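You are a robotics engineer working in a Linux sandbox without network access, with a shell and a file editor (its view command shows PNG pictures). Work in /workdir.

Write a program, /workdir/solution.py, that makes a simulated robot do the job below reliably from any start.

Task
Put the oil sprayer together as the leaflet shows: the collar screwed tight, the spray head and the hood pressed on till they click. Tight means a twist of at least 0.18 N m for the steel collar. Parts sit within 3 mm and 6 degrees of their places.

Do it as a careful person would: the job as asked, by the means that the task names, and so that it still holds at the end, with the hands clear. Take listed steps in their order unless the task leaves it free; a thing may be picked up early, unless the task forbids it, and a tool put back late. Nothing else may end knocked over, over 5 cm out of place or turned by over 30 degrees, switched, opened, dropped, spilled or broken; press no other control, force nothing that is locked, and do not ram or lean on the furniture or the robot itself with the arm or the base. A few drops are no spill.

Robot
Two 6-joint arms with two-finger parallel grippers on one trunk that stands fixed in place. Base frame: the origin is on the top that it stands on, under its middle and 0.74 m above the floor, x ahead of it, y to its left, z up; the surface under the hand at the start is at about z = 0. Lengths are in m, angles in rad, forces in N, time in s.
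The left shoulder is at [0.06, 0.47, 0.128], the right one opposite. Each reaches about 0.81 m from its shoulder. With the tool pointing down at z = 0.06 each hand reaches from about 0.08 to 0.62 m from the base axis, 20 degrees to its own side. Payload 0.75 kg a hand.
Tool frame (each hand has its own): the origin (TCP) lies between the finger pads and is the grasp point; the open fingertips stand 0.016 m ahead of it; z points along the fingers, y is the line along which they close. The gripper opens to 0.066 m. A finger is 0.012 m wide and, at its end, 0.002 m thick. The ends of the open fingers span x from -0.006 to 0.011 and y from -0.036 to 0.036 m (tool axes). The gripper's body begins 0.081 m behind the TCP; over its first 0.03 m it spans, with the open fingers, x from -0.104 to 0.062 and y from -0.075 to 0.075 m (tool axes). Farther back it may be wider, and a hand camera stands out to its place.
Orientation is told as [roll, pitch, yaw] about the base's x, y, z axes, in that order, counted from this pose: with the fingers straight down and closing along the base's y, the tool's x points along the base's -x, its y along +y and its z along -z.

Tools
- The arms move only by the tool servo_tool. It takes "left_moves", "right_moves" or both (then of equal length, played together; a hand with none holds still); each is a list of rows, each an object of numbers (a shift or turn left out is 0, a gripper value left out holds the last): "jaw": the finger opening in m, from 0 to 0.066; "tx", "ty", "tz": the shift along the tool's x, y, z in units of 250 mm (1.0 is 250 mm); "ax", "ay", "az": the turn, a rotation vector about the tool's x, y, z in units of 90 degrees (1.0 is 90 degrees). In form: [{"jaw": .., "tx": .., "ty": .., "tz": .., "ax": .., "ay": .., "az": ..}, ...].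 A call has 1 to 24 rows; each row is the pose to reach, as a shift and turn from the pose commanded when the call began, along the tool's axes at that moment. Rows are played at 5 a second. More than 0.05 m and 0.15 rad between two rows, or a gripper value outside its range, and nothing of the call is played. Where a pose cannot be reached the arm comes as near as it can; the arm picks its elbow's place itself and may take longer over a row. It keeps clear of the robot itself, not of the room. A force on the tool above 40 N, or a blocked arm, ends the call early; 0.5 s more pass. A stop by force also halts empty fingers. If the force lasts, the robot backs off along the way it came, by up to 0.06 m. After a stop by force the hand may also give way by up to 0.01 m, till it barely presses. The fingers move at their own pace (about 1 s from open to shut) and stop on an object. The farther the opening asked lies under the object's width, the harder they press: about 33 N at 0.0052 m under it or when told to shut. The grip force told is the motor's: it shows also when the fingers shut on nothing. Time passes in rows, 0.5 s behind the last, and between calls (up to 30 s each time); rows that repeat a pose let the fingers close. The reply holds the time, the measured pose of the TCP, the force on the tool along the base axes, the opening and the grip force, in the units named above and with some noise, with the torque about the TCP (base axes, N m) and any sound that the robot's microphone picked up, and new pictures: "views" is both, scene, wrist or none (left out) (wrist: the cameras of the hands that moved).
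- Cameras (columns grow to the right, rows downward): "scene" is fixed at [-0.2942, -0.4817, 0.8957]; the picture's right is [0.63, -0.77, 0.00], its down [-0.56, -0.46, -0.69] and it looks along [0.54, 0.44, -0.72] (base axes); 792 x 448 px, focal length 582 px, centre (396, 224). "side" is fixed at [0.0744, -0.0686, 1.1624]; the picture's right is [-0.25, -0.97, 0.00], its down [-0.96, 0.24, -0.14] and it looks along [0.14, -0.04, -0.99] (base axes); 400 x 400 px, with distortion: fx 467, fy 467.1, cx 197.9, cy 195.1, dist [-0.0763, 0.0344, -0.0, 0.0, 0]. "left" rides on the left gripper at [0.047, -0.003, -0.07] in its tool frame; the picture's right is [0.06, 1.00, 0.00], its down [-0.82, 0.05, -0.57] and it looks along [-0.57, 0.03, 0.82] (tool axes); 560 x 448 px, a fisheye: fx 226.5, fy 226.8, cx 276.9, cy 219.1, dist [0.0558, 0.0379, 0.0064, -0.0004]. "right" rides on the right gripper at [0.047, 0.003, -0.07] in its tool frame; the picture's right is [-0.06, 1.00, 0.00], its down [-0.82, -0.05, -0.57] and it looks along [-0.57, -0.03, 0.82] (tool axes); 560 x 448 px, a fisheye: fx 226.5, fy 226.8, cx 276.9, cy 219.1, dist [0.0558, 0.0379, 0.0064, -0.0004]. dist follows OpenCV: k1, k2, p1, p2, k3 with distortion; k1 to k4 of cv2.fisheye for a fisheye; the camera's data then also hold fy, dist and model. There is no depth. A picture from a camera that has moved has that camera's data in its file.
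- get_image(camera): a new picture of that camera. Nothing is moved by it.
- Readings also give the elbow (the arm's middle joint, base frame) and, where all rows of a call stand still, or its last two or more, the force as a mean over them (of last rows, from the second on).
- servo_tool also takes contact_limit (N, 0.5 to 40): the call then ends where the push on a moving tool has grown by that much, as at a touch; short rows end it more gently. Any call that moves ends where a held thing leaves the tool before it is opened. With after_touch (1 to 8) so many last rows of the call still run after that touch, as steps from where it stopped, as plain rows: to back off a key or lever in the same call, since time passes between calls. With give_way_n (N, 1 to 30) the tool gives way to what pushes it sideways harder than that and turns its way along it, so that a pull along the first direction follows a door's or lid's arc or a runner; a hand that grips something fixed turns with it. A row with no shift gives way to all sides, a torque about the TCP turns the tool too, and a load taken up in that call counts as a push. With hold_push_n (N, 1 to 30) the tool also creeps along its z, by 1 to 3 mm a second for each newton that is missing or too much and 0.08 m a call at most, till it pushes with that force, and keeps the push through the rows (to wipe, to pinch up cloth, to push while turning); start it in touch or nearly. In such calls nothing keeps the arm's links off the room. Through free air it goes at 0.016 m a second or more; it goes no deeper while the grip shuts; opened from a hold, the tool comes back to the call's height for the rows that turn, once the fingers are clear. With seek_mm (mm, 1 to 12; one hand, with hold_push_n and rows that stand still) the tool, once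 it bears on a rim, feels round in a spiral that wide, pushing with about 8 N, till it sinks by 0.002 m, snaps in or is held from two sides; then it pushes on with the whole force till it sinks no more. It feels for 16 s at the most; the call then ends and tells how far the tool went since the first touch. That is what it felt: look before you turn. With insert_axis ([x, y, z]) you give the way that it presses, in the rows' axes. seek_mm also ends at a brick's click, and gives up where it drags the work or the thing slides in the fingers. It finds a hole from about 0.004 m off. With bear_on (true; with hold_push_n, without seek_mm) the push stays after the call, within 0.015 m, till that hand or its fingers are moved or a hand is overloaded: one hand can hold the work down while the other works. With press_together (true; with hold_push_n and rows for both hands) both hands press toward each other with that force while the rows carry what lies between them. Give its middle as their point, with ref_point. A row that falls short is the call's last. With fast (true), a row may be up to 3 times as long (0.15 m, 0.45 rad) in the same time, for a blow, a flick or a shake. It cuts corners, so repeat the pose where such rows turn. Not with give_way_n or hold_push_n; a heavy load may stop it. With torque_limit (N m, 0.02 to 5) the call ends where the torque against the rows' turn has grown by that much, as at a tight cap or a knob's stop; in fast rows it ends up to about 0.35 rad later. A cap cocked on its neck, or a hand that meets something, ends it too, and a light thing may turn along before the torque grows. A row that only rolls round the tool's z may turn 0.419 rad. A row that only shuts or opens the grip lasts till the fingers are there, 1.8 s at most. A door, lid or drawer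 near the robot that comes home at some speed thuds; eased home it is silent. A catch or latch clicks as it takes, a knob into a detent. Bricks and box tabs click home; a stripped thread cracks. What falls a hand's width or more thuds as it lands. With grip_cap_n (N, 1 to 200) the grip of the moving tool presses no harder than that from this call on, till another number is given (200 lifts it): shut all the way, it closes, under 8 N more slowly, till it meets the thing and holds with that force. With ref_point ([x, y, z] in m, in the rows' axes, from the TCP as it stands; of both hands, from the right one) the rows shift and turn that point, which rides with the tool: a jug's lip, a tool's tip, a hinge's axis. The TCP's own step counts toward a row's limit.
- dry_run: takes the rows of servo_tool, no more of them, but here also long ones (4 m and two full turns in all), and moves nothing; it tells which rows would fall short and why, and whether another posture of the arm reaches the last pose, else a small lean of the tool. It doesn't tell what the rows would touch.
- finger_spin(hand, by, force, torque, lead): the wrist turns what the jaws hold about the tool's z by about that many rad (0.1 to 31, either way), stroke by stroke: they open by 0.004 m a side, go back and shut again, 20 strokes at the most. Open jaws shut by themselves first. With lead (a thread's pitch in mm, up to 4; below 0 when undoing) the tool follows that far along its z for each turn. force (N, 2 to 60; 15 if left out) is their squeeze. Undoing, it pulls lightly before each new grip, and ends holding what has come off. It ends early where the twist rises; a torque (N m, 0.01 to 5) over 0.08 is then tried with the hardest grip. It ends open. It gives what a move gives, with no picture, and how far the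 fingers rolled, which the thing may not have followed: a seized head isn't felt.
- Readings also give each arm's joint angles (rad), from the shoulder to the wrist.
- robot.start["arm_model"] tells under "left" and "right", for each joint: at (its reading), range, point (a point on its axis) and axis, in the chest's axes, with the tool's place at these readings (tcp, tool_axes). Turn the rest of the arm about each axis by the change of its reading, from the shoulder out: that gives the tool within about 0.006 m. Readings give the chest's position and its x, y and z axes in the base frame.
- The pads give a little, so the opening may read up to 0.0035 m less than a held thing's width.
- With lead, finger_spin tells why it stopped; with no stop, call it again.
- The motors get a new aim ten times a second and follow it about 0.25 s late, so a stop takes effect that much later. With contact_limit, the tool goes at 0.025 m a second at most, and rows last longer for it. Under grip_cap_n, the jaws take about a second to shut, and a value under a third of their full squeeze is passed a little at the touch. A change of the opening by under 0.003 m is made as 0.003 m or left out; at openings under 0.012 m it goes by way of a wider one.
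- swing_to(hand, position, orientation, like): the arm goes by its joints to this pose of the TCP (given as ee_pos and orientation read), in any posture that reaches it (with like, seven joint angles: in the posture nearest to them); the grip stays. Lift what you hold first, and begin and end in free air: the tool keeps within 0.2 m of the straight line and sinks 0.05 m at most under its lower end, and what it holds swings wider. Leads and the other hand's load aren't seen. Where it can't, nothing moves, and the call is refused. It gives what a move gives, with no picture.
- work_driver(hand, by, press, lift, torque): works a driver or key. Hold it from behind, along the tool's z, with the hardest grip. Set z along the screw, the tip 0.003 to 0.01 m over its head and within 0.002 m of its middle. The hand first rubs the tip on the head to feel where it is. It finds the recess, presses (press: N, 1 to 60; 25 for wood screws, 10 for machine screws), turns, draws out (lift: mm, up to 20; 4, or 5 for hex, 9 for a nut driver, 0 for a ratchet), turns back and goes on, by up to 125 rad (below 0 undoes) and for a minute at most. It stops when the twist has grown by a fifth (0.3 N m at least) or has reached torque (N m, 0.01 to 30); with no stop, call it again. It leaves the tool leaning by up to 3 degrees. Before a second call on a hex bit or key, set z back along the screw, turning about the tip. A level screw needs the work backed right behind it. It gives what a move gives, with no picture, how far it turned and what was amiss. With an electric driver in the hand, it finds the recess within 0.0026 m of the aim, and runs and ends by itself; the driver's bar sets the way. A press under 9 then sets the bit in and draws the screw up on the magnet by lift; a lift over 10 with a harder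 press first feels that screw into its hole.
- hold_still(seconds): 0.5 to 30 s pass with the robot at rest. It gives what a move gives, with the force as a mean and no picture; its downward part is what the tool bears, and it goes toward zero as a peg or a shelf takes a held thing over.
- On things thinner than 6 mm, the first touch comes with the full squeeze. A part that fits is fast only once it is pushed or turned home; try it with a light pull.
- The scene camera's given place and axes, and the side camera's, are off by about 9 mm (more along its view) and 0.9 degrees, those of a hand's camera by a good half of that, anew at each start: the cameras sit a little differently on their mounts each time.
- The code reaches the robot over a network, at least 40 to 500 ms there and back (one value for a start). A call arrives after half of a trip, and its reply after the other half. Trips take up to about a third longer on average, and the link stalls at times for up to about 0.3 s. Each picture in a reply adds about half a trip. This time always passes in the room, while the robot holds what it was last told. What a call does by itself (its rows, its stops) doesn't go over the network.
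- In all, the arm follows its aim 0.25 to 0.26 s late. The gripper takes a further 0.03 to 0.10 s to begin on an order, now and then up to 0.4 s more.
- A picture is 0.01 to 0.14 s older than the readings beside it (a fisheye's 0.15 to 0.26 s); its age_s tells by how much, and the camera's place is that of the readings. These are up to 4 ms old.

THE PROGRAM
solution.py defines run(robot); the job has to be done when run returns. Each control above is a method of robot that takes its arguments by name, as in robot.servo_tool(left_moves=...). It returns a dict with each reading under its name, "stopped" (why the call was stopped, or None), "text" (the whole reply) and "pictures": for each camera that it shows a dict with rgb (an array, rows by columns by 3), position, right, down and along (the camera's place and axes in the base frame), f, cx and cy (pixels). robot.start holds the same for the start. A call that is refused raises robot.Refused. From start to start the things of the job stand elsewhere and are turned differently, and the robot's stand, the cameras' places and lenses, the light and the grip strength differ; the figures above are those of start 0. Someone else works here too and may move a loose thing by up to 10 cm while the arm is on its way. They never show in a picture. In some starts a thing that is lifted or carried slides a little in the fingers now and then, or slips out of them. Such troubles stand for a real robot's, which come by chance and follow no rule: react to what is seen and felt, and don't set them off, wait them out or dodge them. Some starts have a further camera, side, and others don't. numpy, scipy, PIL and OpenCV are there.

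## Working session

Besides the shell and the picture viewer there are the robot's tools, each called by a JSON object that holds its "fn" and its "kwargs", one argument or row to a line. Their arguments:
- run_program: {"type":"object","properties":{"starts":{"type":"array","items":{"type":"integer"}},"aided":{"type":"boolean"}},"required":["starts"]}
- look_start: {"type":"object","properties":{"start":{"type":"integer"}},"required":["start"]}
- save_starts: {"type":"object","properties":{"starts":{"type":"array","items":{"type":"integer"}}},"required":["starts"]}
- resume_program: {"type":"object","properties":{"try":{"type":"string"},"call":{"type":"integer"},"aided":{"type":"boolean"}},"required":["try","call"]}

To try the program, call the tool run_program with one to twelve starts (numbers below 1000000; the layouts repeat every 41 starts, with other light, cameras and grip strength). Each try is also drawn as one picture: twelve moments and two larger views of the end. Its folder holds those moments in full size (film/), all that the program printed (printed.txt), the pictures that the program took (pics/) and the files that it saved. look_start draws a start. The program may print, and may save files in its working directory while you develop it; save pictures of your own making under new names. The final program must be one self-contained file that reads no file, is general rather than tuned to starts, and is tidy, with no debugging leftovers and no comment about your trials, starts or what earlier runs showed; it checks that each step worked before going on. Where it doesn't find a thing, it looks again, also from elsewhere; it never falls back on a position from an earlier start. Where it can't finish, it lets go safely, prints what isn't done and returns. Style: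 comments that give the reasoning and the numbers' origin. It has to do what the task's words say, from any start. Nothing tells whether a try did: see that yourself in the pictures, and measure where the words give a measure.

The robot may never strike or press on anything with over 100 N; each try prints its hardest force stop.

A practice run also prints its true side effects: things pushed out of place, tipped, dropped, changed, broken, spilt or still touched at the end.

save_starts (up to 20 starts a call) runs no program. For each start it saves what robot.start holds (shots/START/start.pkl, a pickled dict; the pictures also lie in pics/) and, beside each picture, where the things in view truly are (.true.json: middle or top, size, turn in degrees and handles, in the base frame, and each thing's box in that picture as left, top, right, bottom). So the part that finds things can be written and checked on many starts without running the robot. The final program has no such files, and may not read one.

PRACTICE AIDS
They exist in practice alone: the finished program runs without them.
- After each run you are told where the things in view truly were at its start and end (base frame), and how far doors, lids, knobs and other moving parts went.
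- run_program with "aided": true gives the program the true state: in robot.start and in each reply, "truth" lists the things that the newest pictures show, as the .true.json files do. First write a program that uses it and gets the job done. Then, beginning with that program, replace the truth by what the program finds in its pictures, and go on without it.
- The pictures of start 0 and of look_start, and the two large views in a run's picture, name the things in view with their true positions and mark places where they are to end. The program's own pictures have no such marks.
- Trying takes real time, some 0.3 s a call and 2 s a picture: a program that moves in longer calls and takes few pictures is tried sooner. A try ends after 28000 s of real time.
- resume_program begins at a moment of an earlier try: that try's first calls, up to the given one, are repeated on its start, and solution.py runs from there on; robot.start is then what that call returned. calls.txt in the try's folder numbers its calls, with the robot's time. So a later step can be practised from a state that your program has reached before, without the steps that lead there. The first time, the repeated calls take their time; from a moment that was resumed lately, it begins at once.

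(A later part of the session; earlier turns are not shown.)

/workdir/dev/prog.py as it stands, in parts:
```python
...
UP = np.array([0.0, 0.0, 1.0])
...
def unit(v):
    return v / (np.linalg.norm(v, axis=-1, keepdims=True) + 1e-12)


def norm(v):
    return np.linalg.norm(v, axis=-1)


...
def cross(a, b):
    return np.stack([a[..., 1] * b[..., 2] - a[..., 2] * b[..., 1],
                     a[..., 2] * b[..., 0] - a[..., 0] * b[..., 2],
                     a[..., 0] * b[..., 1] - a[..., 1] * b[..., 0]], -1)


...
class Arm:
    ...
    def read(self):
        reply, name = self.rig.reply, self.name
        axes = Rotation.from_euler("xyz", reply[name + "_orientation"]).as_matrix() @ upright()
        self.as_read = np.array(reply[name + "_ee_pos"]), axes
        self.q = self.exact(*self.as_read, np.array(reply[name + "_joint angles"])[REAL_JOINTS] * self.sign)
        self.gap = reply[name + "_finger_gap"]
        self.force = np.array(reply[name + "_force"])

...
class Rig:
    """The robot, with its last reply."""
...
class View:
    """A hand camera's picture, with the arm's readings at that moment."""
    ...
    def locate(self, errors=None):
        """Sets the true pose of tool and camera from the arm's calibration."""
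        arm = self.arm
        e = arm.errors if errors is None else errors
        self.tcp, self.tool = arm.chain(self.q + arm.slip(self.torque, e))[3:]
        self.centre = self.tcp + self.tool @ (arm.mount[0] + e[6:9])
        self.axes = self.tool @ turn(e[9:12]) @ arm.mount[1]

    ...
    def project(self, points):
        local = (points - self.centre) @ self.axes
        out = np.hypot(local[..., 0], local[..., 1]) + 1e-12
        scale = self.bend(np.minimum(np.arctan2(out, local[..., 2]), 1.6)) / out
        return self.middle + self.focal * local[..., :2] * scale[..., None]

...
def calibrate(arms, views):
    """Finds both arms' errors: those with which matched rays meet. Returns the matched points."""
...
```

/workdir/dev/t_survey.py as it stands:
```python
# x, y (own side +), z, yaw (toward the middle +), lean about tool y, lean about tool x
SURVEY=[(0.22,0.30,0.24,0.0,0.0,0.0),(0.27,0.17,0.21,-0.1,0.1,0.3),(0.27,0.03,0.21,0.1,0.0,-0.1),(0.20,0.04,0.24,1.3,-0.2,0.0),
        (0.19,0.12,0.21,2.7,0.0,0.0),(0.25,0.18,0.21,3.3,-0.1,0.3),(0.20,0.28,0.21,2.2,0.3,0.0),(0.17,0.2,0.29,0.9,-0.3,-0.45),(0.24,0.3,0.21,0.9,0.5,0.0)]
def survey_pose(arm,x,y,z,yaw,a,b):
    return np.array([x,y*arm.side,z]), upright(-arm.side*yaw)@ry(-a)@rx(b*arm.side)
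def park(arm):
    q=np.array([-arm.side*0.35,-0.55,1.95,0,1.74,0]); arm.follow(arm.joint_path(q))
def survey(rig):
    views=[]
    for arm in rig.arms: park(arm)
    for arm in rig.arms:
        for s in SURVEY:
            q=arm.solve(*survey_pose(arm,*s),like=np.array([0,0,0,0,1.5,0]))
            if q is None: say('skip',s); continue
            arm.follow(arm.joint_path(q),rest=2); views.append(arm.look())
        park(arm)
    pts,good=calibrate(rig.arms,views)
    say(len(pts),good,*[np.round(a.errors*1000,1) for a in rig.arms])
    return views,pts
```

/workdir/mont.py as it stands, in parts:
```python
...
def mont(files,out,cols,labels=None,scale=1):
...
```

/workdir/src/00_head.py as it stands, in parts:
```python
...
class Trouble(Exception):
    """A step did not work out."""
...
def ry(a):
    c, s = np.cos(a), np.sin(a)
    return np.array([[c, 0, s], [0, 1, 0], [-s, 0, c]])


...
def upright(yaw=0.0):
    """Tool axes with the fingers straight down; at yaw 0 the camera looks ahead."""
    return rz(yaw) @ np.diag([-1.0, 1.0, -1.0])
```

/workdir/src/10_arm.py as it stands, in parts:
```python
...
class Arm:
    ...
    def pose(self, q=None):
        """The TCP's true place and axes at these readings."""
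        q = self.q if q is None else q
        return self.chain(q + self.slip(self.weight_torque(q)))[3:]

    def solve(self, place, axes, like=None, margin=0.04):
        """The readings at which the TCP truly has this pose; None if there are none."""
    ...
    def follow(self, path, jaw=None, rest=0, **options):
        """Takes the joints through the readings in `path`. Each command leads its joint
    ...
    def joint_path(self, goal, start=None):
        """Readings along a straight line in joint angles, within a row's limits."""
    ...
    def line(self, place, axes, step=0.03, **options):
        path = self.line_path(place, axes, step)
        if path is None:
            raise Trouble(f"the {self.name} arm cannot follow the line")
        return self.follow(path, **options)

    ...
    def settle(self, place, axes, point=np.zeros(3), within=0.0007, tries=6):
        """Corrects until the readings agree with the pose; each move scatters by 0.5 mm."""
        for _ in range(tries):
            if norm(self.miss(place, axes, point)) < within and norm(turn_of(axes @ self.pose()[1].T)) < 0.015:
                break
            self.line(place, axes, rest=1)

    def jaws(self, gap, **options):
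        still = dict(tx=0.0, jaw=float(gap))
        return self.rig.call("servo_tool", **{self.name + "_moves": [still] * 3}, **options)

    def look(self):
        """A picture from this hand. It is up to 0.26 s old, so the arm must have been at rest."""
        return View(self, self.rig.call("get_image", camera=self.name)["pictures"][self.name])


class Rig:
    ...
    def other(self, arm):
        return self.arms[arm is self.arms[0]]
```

```bash
cd /workdir && cat > dev/off.py <<'EOF'
import sys,pickle,json,glob,os,re
sys.path.insert(0,'/workdir/dev'); sys.path.insert(0,'/workdir')
from prog import *
import prog
from PIL import Image
np.set_printoptions(precision=4,suppress=True,linewidth=200)
class Fake:
    def __init__(s,start): s.start=start
def truth(start):
    d={}
    for f in glob.glob(f'/workdir/shots/{start if start<60 else start%41}/pics/*.true.json'):
        for t in json.load(open(f))['things']: d[t['name'].split()[-1]]=t
    return d
def load(run,ncal=18,cal=True,cache=True):
    if not run.startswith('/'): run=glob.glob(f'/workdir/runs/{run}*')[0]
    log=pickle.load(open(run+'/log.pkl','rb'))
    rig=Rig(Fake(log[0][2])); views=[]
    for k,(n,kw,r) in enumerate(log[1:],1):
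        if 'left_ee_pos' in r:
            rig.reply=r
            for a in rig.arms: a.read()
        for a in rig.arms:
            if a.name in r.get('pictures',{}):
                v=View(a,r['pictures'][a.name]); v.k=k; v.both=[(b.q.copy(),b.gap) for b in rig.arms]; views.append(v)
    pts=None
    if cal:
        f=run+'/cal.pkl'
        if cache and os.path.exists(f):
            st,pts=pickle.load(open(f,'rb'))
            for a,s in zip(rig.arms,st): a.errors,a.mount=s
        else:
            pts,good=calibrate(rig.arms,views[:ncal]); pickle.dump(([(a.errors,a.mount) for a in rig.arms],pts),open(f,'wb'))
        for v in views: v.locate()
    rig.log=log; rig.start=int(run.split('start')[-1]); rig.dir=run
    return rig,views,pts
def circle(c,r,axis=UP,n=48):
    axis=unit(np.asarray(axis,float)); a=unit(cross(axis,np.array([0.3,0.9,0.1]))); b=cross(axis,a); t=np.linspace(0,2*np.pi,n+1)[:,None]
    return np.asarray(c)+r*(a*np.cos(t)+b*np.sin(t))
def crop(view,pt,half,size=300,curves=(),gain=1.0):
    """crop of +-half px about the projection of pt with curves drawn"""
    c=view.project(np.asarray(pt,float)); s=size/(2*half)
    M=np.array([[s,0,size/2-0.5-s*c[0]],[0,s,size/2-0.5-s*c[1]]])
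    im=cv2.warpAffine(view.rgb,M,(size,size),flags=cv2.INTER_CUBIC)
    if gain!=1: im=np.clip(im*float(gain),0,255).astype('u1')
    cols=[(255,0,0),(0,0,255),(0,200,0),(255,0,255),(0,200,200)]
    for k,cu in enumerate(curves):
        p=view.project(cu)*s+M[:,2]
        for x in p: cv2.circle(im,(int(x[0]*16),int(x[1]*16)),10,cols[k%5],-1,cv2.LINE_AA,4)
    return im
def show(ims,cols,out='/workdir/v.png',labels=None):
    from mont import mont
    mont([Image.fromarray(i) for i in ims],out,cols,labels)
EOF
cat > dev/a1.py <<'EOF'
from off import *
ims=[];lab=[]
for run in ('007_start15','007_start9','007_start10'):
    rig,views,pts=load(run); T=truth(rig.start)
    t=T['tube']; top=np.r_[t['centre'][:2],0.106]
    n=0
    for i,v in enumerate(views):
        p=v.project(top)
        if norm(p-v.middle)<200 and (p[1]<170 or abs(p[0]-280)<70) and n<12:
            ims.append(crop(v,top,30,200,[circle(top,0.0165)]));lab.append(f'{rig.start} {i}');n+=1
    z=pts[:,2]; print(run,np.histogram(z,np.arange(-0.02,0.03,0.002))[0])
show(ims,8,labels=lab)
EOF
cd dev && python3 a1.py
```

```text
007_start15 [ 1  1  2  3  8  5 13  9 12 35 52 40 45 40 36 42 50 60 44 32 22 11 11 19]
007_start9 [ 1  3  6  6  8 10 13 36 38 40 43 38 24 30 30 46 41 41 36 26 29 21 21 17]
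007_start10 [ 1  0  3  5  5  8 13 11 14 24 25 24 31 36 54 50 44 28 21 18 16 10 14  6]
```

View /workdir/v.png

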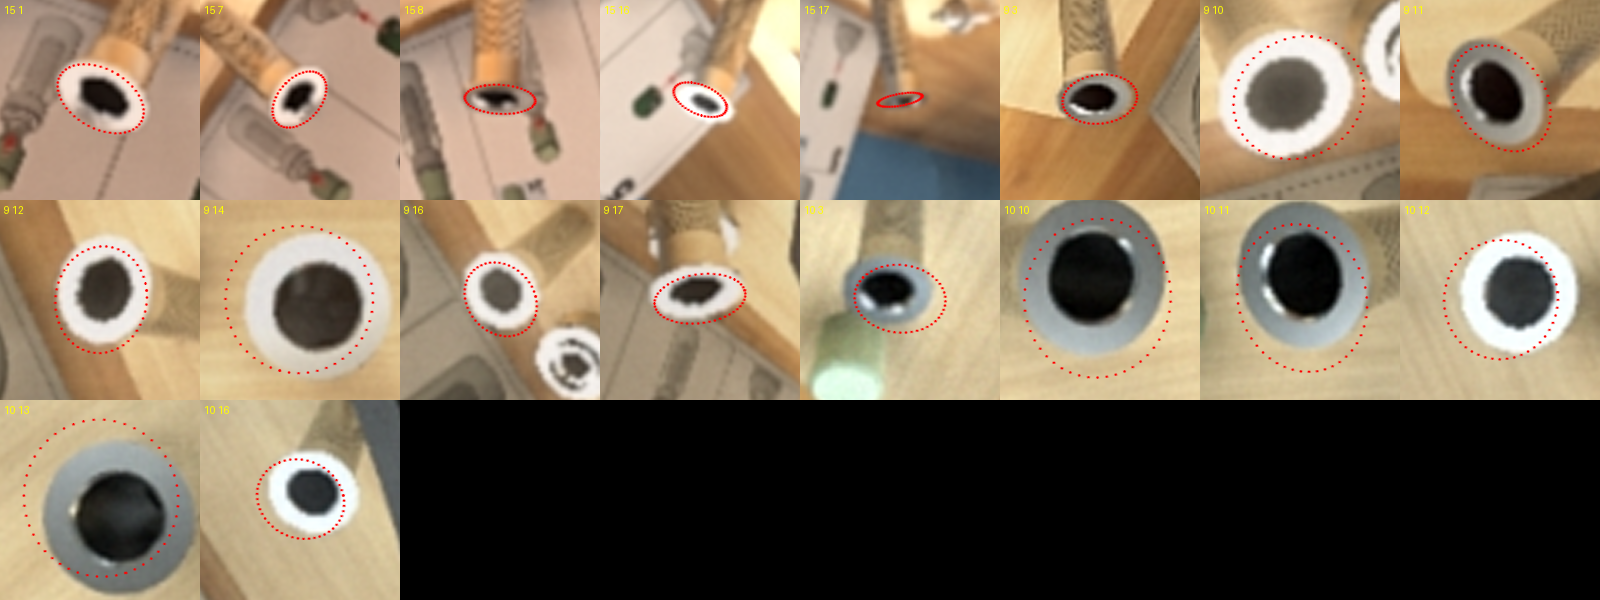

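```bash
cd /workdir && ls runs/004_start0/pics | wc -l; python3 - <<'EOF'
import sys; sys.path.insert(0,'dev')
from off import *
rig,views,pts=load('004_start0',cal=False)
print(len(views))
show([cv2.resize(v.rgb,None,fx=0.5,fy=0.5,interpolation=cv2.INTER_AREA) for v in views],7)
EOF
```

```text
50Traceback (most recent call last):
  File "<stdin>", line 3, in <module>
  File "/workdir/dev/off.py", line 17, in load
    rig=Rig(Fake(log[0][2])); views=[]
                 ~~~~~~^^^
KeyError: 2
```

View /workdir/v.png

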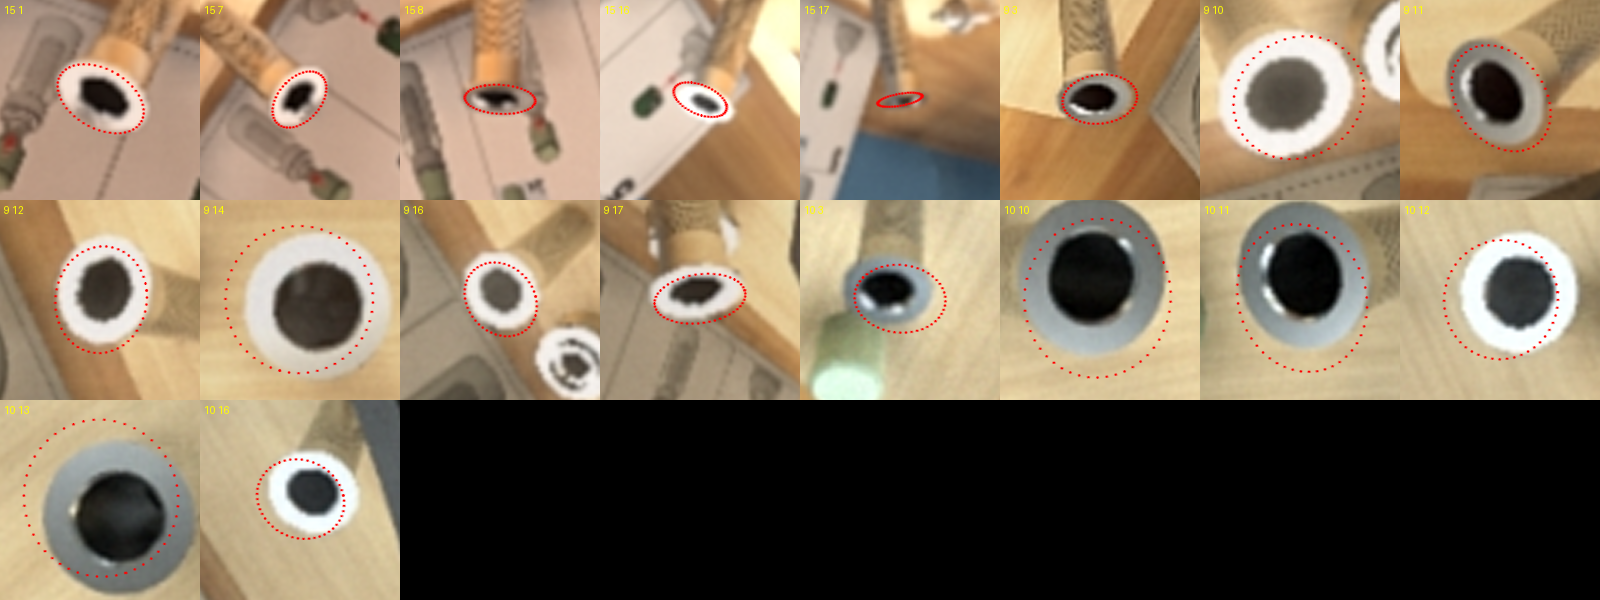

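View /workdir/start0/pics/000_scene.png

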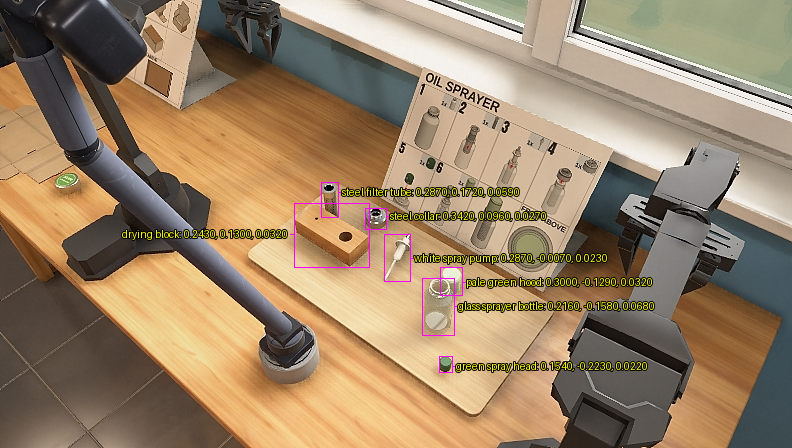

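```bash
cd /workdir && sed -i "s/^    rig=Rig(Fake(log\[0\]\[2\])); views=\[\]/    if isinstance(log[0],dict): log=[('x',{},r) for r in log]\n    if 'arm_model' not in log[0][2]: log.insert(0,('start',{},pickle.load(open('\/workdir\/shots\/'+run.split('start')[-1]+'\/start.pkl','rb'))))\n    rig=Rig(Fake(log[0][2])); views=[]/" dev/off.py && python3 - <<'EOF'
import sys; sys.path.insert(0,'dev')
from off import *
rig,views,pts=load('004_start0',cal=False)
print(len(views))
show([cv2.resize(v.rgb,None,fx=0.6,fy=0.6,interpolation=cv2.INTER_AREA) for v in views],5)
EOF
```

```text
21
```

View /workdir/v.png

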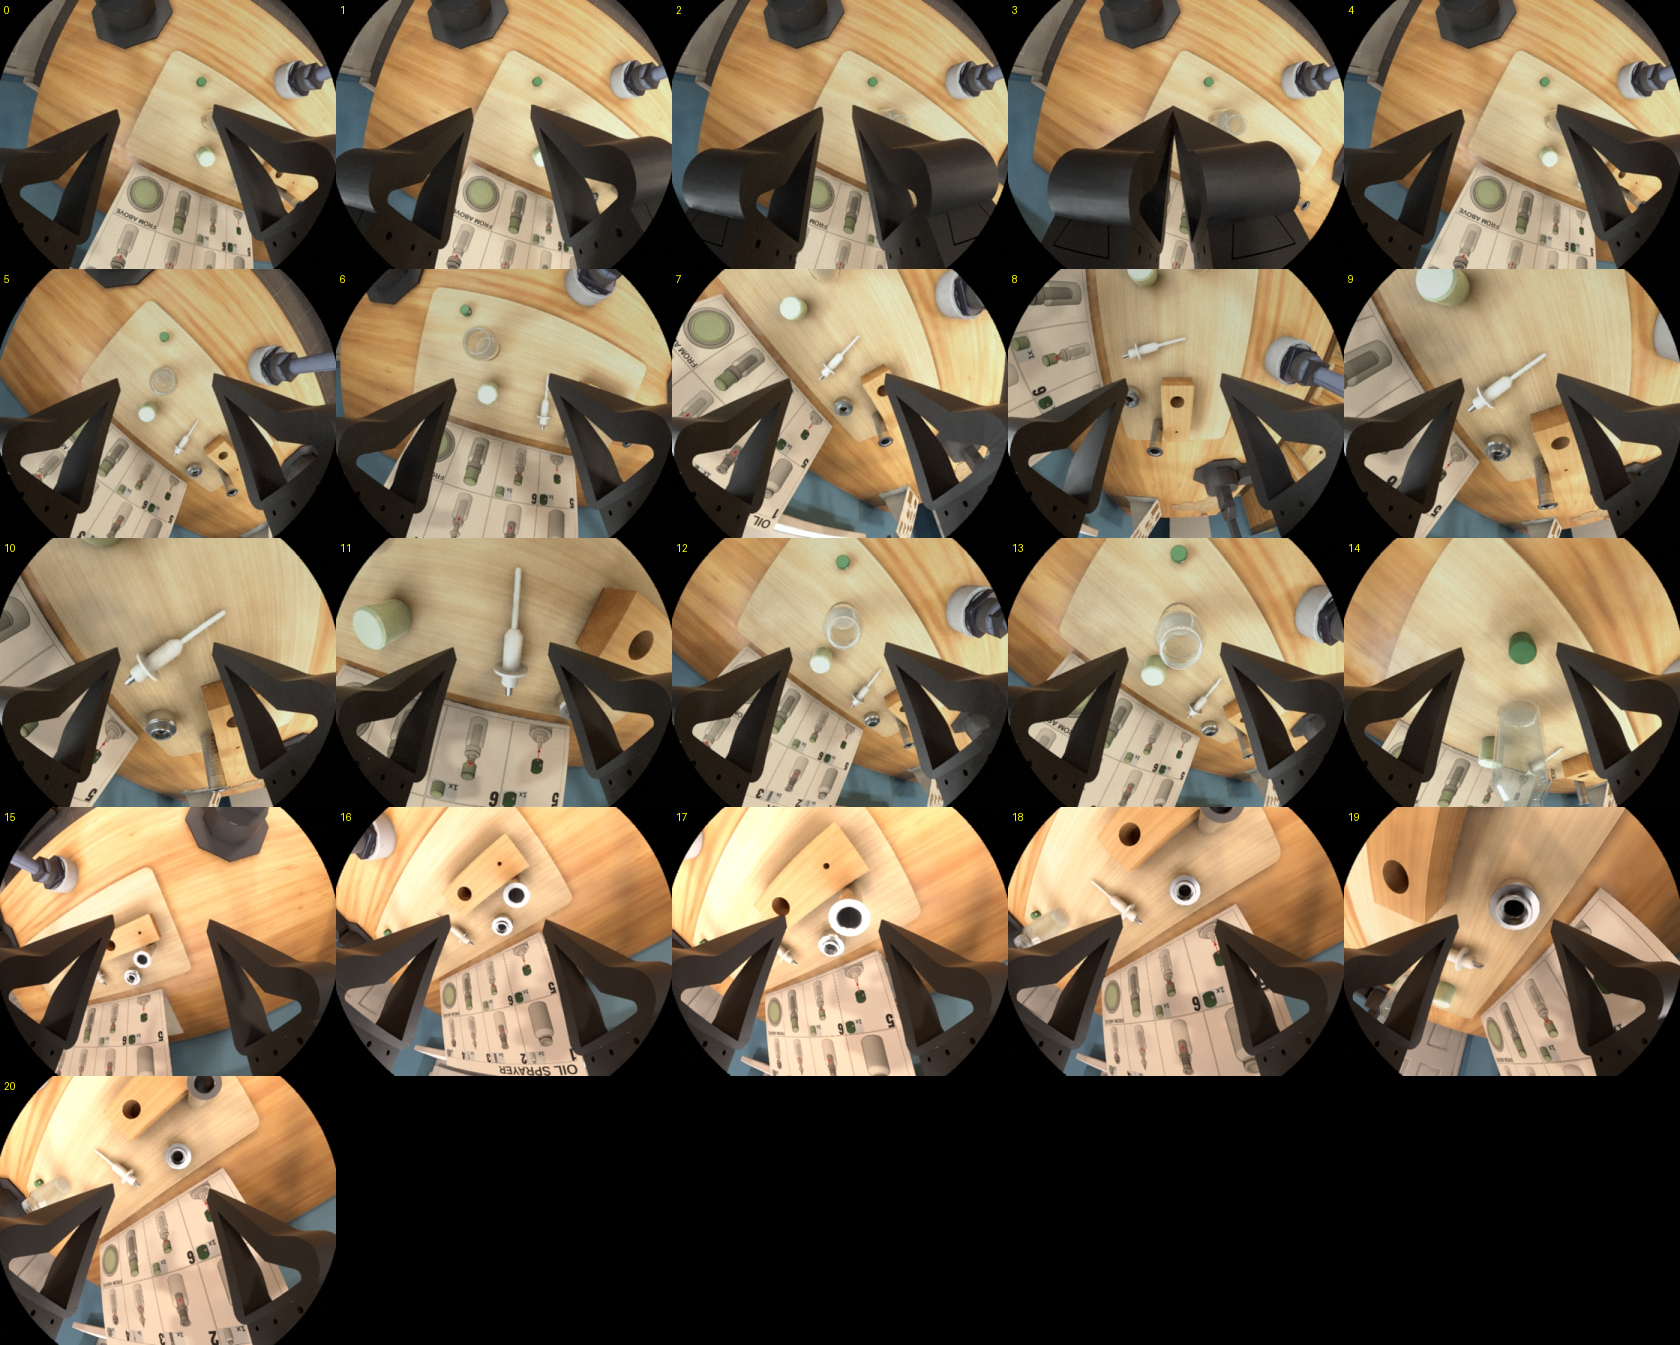

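```bash
cd /workdir && cat > dev/rec.py <<'EOF'

import pickle, traceback, sys, time, os, glob
np.set_printoptions(precision=4,suppress=True,linewidth=200)
class Rec:
    def __init__(s,robot):
        s.robot=robot; s.start=robot.start; s.Refused=robot.Refused; s.f=open('out.txt','w'); s.t=time.time(); s.old=[]
        if REPLAY:
            s.old=pickle.load(open(glob.glob('/workdir/runs/'+REPLAY[0]+'*/log.pkl')[0],'rb'))[:REPLAY[1]+1]; s.start=s.old[0][2]
        s.log=[('start',{},s.start)]
    def __getattr__(s,n):
        def f(**k):
            if len(s.log)<len(s.old):
                n0,k,r=s.old[len(s.log)]
                assert n0==n,('replay differs',len(s.log),n0,n)
            else:
                try: r=getattr(s.robot,n)(**k)
                except s.Refused as e: say('   REFUSED',n,e); raise
            s.log.append((n,k,r))
            extra=r['text'].split('chest axes')[-1].split('\n')[1:] if 'chest axes' in r['text'] else []
            more={x:r[x] for x in r if not x.startswith(('left','right','chest')) and x not in('stopped','text','time_s','pictures','taken','truth')}
            if r.get('stopped') or extra or more: say('   #%d %s stopped=%s %s %s'%(len(s.log)-1,n,r.get('stopped'),extra,more))
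            return r
        return f
    def save(s): pickle.dump(s.log,open('log.pkl','wb')); say('real time',round(time.time()-s.t))
REC=None
def say(*a): print('[%d]'%(len(REC.log)-1) if REC else '',*a,file=REC.f if REC else sys.stdout,flush=True)
def recorded(fn):
    def run(robot):
        global REC
        REC=Rec(robot)
        try: fn(REC)
        except Exception: say(traceback.format_exc()); print('EXC',traceback.format_exc()[-300:])
        finally: REC.save()
    return run
EOF
cat > build.py <<'EOF'
"""python3 build.py [run:call] [tail.py ...]: concatenates src/ (and dev tails) into solution.py"""
import glob,sys
t=''.join(open(f).read() for f in sorted(glob.glob('/workdir/src/*.py')))
open('/workdir/dev/prog.py','w').write(t)
args=sys.argv[1:]
if args:
    rp=None
    if ':' in args[0]: a,b=args.pop(0).split(':'); rp=(a,int(b))
    t+=f'\nREPLAY={rp!r}\n'
for a in args: t+='\n'+open(a).read()
open('/workdir/solution.py','w').write(t.rstrip('\n')+'\n')
compile(t,'s','exec')
EOF
cat > dev/a2.py <<'EOF'
from off import *
rig,views,pts=load('007_start10'); T=truth(10)
print(rig.arms[0].limit)
def ringscore(views,c,r,offs):
    tot=np.zeros(len(offs))
    for v in views:
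        p=v.project(c)
        if not(norm(p-v.middle)<200 and (p[1]<170 or abs(p[0]-280)<70)): continue
        g=cv2.GaussianBlur(v.rgb.astype('f4'),(0,0),1); m=np.sqrt((cv2.Sobel(g,-1,1,0)**2+cv2.Sobel(g,-1,0,1)**2).sum(2))
        P=v.project(circle(c,r)[None]+offs[:,None]).astype('f4')
        tot+=np.sqrt(cv2.remap(m,P[...,0],P[...,1],1)).mean(1)
    return offs[tot.argmax()]
g=np.arange(-7,7.1,0.5)/1000; offs=np.stack(np.meshgrid(g,g,g),-1).reshape(-1,3)
for run in ('007_start15','007_start9','007_start10'):
  rig,views,pts=load(run); T=truth(rig.start)
  for a in rig.arms:
    vs=[v for v in views if v.arm is a]
    print(run,a.name,[ringscore(vs,np.r_[T[n]['centre'][:2],z],r,offs)*1000 for n,z,r in(('tube',0.106,0.0165),('hood',0.0525,0.018),('head',T['head']['foot_top_z'][1],0.01))])
EOF
cd dev && python3 a2.py
```

```text
[[-3.0543  3.0543]
 [-1.8151  1.2217]
 [ 0.0349  3.1067]
 [-3.0543  3.0543]
 [-1.8326  2.1991]
 [-3.0543  3.0543]]
007_start15 left [array([-5.5,  2. ,  3. ]), array([-2.5,  4.5,  2.5]), array([-1.5,  7. , -7. ])]
007_start15 right [array([ 7., -7.,  1.]), array([-1.5,  4.5,  0. ]), array([-2.5,  3.5, -0.5])]
007_start9 left [array([-1.5, -2.5, -2. ]), array([ 0. ,  0. , -2.5]), array([ 0.5,  7. , -3. ])]
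007_start9 right [array([-1. , -3. , -1.5]), array([ 0., -3., -1.]), array([ 0., -2., -4.])]
007_start10 left [array([-5.5,  6.5, -7. ]), array([-4. , -4. , -6.5]), array([-5.,  3., -2.])]
007_start10 right [array([-5.,  0., -2.]), array([-4.5,  0. , -4. ]), array([-2.5, -1.5,  3. ])]
```

```bash
cd /workdir && cat > dev/t_util.py <<'EOF'
NAT=np.array([0,0,0,0,1.5,0])
def go(arm,place,axes,like=NAT,**k):
    q=arm.solve(np.array(place,float),axes,like=like)
    if q is None: raise Trouble('no ik %s %s'%(arm.name,place))
    return arm.follow(arm.joint_path(q),**k)
def radial(arm,p): return np.arctan2(p[1]-arm.shoulder[1],p[0]-arm.shoulder[0])
def lean(yaw,a): return upright(yaw)@ry(a)   # a>0: camera side goes up
def st(arm,tag=''):
    p,R=arm.pose(); say(tag,arm.name,'p',p*1000,'z',R[:,2],'gap',round(arm.gap*1000,1),'f',arm.force,'grip',arm.rig.reply[arm.name+'_grasp_force'])
EOF
cat > dev/t2.py <<'EOF'
@recorded
def run(robot):
    rig=Rig(robot); views,pts=survey(rig); L,R=rig.arms
    off=np.array([-0.0045,0,-0.002])
    def observer(o,d=0.075,z=0.247):
        go(o,[0.25,o.side*(d+0.08),z+0.02],lean(-o.side*np.pi/2,-np.pi/2+0.1)); o.line(np.array([0.25,o.side*d,z]),lean(-o.side*np.pi/2,-np.pi/2+0.1),rest=2)
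    # the gripper itself
    observer(L,0.2,0.30)
    for yaw in (np.pi/2,np.pi,0,-np.pi/2):
        go(R,[0.25,-0.03,0.19],upright(yaw),rest=2); L.look()
        if yaw in(np.pi/2,np.pi):
            R.jaws(0.02); R.jaws(0.02); L.look(); R.jaws(0.066)
    observer(L,0.09,0.27)
    go(R,[0.25,-0.03,0.19],upright(0),rest=2); L.look()
    go(R,[0.25,-0.03,0.19],upright(-np.pi/2),rest=2); L.look()
    park(R)
    def show(w,name,xy,ztip,zs=0.22,yaw=None,tilt=0.0,leans=(0,0.5,1.0,1.45)):
        o=rig.other(w); p=np.r_[xy,ztip]+off; yaw=radial(w,p) if yaw is None else yaw
        A=lean(yaw,tilt); p=p-0.016*A[:,2]
        go(w,np.r_[p[:2]-0.03*np.array([np.cos(radial(w,p)),np.sin(radial(w,p))]),0.2],A)
        w.line(p+[0,0,0.05],A,rest=2); w.look()
        w.line(p,A,step=0.01); w.settle(p,A); st(w,name+' at'); w.look()
        w.jaws(0.0); w.jaws(0.0); st(w,name+' gripped'); w.look()
        w.line(p+[0,0,0.1],A,step=0.02,rest=1); w.look()
        up=np.r_[w.shoulder[:2]+unit(p[:2]-w.shoulder[:2])*min(0.48,norm(p[:2]-w.shoulder[:2])),0.26]
        w.line(up,A)
        for a in leans:
            q=w.solve(np.array([0.25,w.side*0.01*a,zs+0.02*a]),lean(w.side*np.pi/2,a),like=NAT)
            if q is None: say('no',a); continue
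            w.follow(w.joint_path(q),rest=2); o.look(); st(w,name+' shown')
        go(w,up,A); w.line(p+[0,0,0.1],A); w.line(p+[0,0,0.02],A); w.line(p+[0,0,0.001],A,step=0.005); w.settle(p+[0,0,0.001],A)
        w.jaws(0.066); w.jaws(0.066); w.line(p+[0,0,0.1],A); w.line(up,A); park(w)
    observer(L)
    show(R,'hood',[0.25,-0.229],0.040,yaw=2.3)
    show(R,'filter',[0.237,-0.111],0.098,zs=0.25,yaw=2.0)
    park(L); observer(R)
    show(L,'collar',[0.303,0.091],0.018,yaw=-2.6)
    show(L,'pump',[0.209,0.206],0.103,zs=0.25)
EOF
python3 build.py 007_start10:40 dev/rec.py dev/t_survey.py dev/t_util.py dev/t2.py
```

```text
(no output)
```

{"fn": "resume_program", "kwargs": {
  "try": "007_start10",
  "call": 40
}}

```text
start 10: the program ran to its end; ended at 422 s after 179 calls; force stops 0; side effects: none; picture: runs/008_start10/film.png
truly, at the start (base frame, m): glass sprayer bottle middle [0.164, -0.158, 0.068], turned 107.0 degrees; steel filter tube middle [0.237, -0.111, 0.059], turned 103.0 degrees; white spray pump middle [0.209, 0.206, 0.076], turned -90.0 degrees; steel collar middle [0.303, 0.091, 0.027], turned -162.0 degrees; green spray head middle [0.104, -0.053, 0.022], turned 142.0 degrees; pale green hood middle [0.25, -0.229, 0.032], turned -12.0 degrees; oil sprayer leaflet middle [0.473, 0.027, 0.133], turned -90.0 degrees; drying block middle [0.208, 0.165, 0.032], turned -90.0 degrees; small maple board middle [0.208, 0.0, 0.006], turned -90.0 degrees
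truly, at the end (base frame, m): glass sprayer bottle middle [0.164, -0.158, 0.068], turned 107.0 degrees; steel filter tube middle [0.332, -0.024, 0.024], turned 111.0 degrees; white spray pump middle [0.209, 0.206, 0.076], turned -91.0 degrees; steel collar middle [0.269, -0.095, 0.027], turned -53.0 degrees; green spray head middle [0.104, -0.053, 0.022], turned 142.0 degrees; pale green hood middle [0.25, -0.225, 0.032], turned -14.0 degrees; small maple board middle [0.208, 0.0, 0.006], turned -90.0 degrees; oil sprayer leaflet middle [0.473, 0.027, 0.133], turned -90.0 degrees; drying block middle [0.208, 0.165, 0.032], turned -90.0 degrees
```

```bash
cd /workdir && cat runs/008_start10/out.txt; python3 - <<'EOF'
import sys; sys.path.insert(0,'dev')
from off import *
rig,views,pts=load('008_start10')
print(len(views))
show([v.rgb for v in views[18:26]],4,labels=[(i,v.k) for i,v in enumerate(views)][18:])
show([cv2.resize(v.rgb,None,fx=0.6,fy=0.6,interpolation=cv2.INTER_AREA) for v in views[26:]],6,out='v2.png',labels=[(i,v.k) for i,v in enumerate(views)][26:])
EOF
```

```text
[40] 1625 0.626487163431434 [ -4.4   7.9   4.7  12.6  22.  -63.6  -2.3   3.4   2.4  -4.5  -5.3  -2.4  -0.1  -0.6  -0.1] [ 1.6 13.7 -8.  -6.3 33.8 69.1  0.5  2.8  6.1 -2.6  0.1  1.7 -0.1  0.2 -0.8]
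[76] hood at right p [ 245.5185 -229.5339   53.7536] z [-0.0043 -0.0011 -1.    ] gap 65.9 f [ -2.4  -1.5 -10.5] grip 0.1
[79] hood gripped right p [ 245.6451 -228.9354   54.9489] z [-0.0021 -0.0005 -1.    ] gap 36.7 f [-0.2 -0.1 -2.2] grip 33.0
[86] hood shown right p [250.3359   2.2525 218.9405] z [-0.0002 -0.0084 -1.    ] gap 36.7 f [-10.  -24.9 -11.6] grip 32.6
[88] hood shown right p [249.6134  -6.9769 233.5936] z [ 0.0024  0.4871 -0.8733] gap 36.7 f [10.2 18.7  6.4] grip 33.3
[90] hood shown right p [250.5892  -8.7185 240.1306] z [-0.0034  0.8441 -0.5362] gap 36.7 f [10.1 14.4  3. ] grip 33.2
[92] hood shown right p [249.7696 -14.7201 249.2555] z [ 0.0049  0.9928 -0.1198] gap 36.7 f [0.4 2.3 6.5] grip 32.7
[110] filter at right p [ 232.6917 -110.6146  111.8149] z [-0.0003  0.0032 -1.    ] gap 65.6 f [ 6.9 14.8 -2.9] grip 0.1
[113] filter gripped right p [ 232.6005 -113.436   112.2976] z [-0.0005 -0.0084 -1.    ] gap 30.8 f [ 6.2 11.9  0.9] grip 33.0
[120] filter shown right p [250.4312   4.5657 241.3984] z [-0.0041 -0.012  -0.9999] gap 30.8 f [ 6.1 15.8  9.5] grip 33.0
[122] filter shown right p [249.5252  -9.5545 269.7114] z [ 0.0056  0.4934 -0.8698] gap 30.8 f [ 9.6 19.6  8.6] grip 33.5
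[124] filter shown right p [247.7031 -11.7    271.656 ] z [-0.0071  0.8442 -0.536 ] gap 30.8 f [ 9.5 15.1  4.8] grip 33.4
[126] filter shown right p [251.4695 -13.1471 280.0287] z [ 0.0047  0.9927 -0.1203] gap 30.8 f [ 9.1 14.3 -0.5] grip 32.3
[127]    #127 servo_tool stopped=stopped in row 11 (right hand): the held thing left the tool; the commanded pose is now the measured one ['heard: thud', 'stopped in row 11 (right hand): the held thing left the tool; the commanded pose is now the measured one'] {'heard': 'thud', 'stopped in row 11 (right hand)': 'the held thing left the tool; the commanded pose is now the measured one'}
[157] collar at left p [298.4834  90.5471  32.731 ] z [ 0.0022 -0.0051 -1.    ] gap 65.9 f [ 11.  -15.5  -2.9] grip 0.1
[160] collar gripped left p [297.9469  90.8299  33.6482] z [ 0.0056 -0.0031 -1.    ] gap 41.6 f [ 3.  -3.8 -0.6] grip 32.8
[167] collar shown left p [249.6773   0.0608 218.471 ] z [-0.0003  0.0034 -1.    ] gap 41.6 f [-7.6 19.9 -7.9] grip 32.7
[168]    #168 servo_tool stopped=stopped in row 5 (left hand): the held thing left the tool; the commanded pose is now the measured one ['heard: thud', 'stopped in row 5 (left hand): the held thing left the tool; the commanded pose is now the measured one'] {'heard': 'thud', 'stopped in row 5 (left hand)': 'the held thing left the tool; the commanded pose is now the measured one'}
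[169] collar shown left p [249.5597   4.5134 233.6823] z [ 0.0017 -0.4383 -0.8989] gap 0.0 f [-5.1 11.4 -7.9] grip 26.0
[171] collar shown left p [250.8263   7.1997 231.699 ] z [-0.0037 -0.8342 -0.5515] gap 0.0 f [  8.4 -14.9   1.7] grip 26.0
[173] collar shown left p [249.3588  13.8488 246.8038] z [-0.0062 -0.9922 -0.1245] gap 0.0 f [  7.  -10.1  -1.3] grip 26.0
[193] pump at left p [204.3201 205.762  117.251 ] z [-0.0028  0.0005 -1.    ] gap 65.9 f [-4.9  8.3 -4.2] grip 0.1
[196] pump gripped left p [204.5627 204.8701 118.1597] z [ 0.0018  0.0026 -1.    ] gap 30.8 f [-4.1  7.2  0.8] grip 33.0
[203] pump shown left p [249.7929  -0.3604 252.4437] z [ 0.0011 -0.0067 -1.    ] gap 30.8 f [ 11.  -26.7  12.9] grip 33.9
[205] pump shown left p [251.5426   7.8859 262.2433] z [ 0.0007 -0.4797 -0.8774] gap 30.8 f [  9.  -18.1   7. ] grip 33.4
[207] pump shown left p [248.9169  10.3452 270.9987] z [-0.0003 -0.8433 -0.5374] gap 30.8 f [  8.3 -13.4   3. ] grip 33.5
[209] pump shown left p [249.3524  15.0466 278.5284] z [ 0.0009 -0.9933 -0.1154] gap 30.8 f [ 10.5 -11.7  -2. ] grip 32.7
[219] real time 273
58
```

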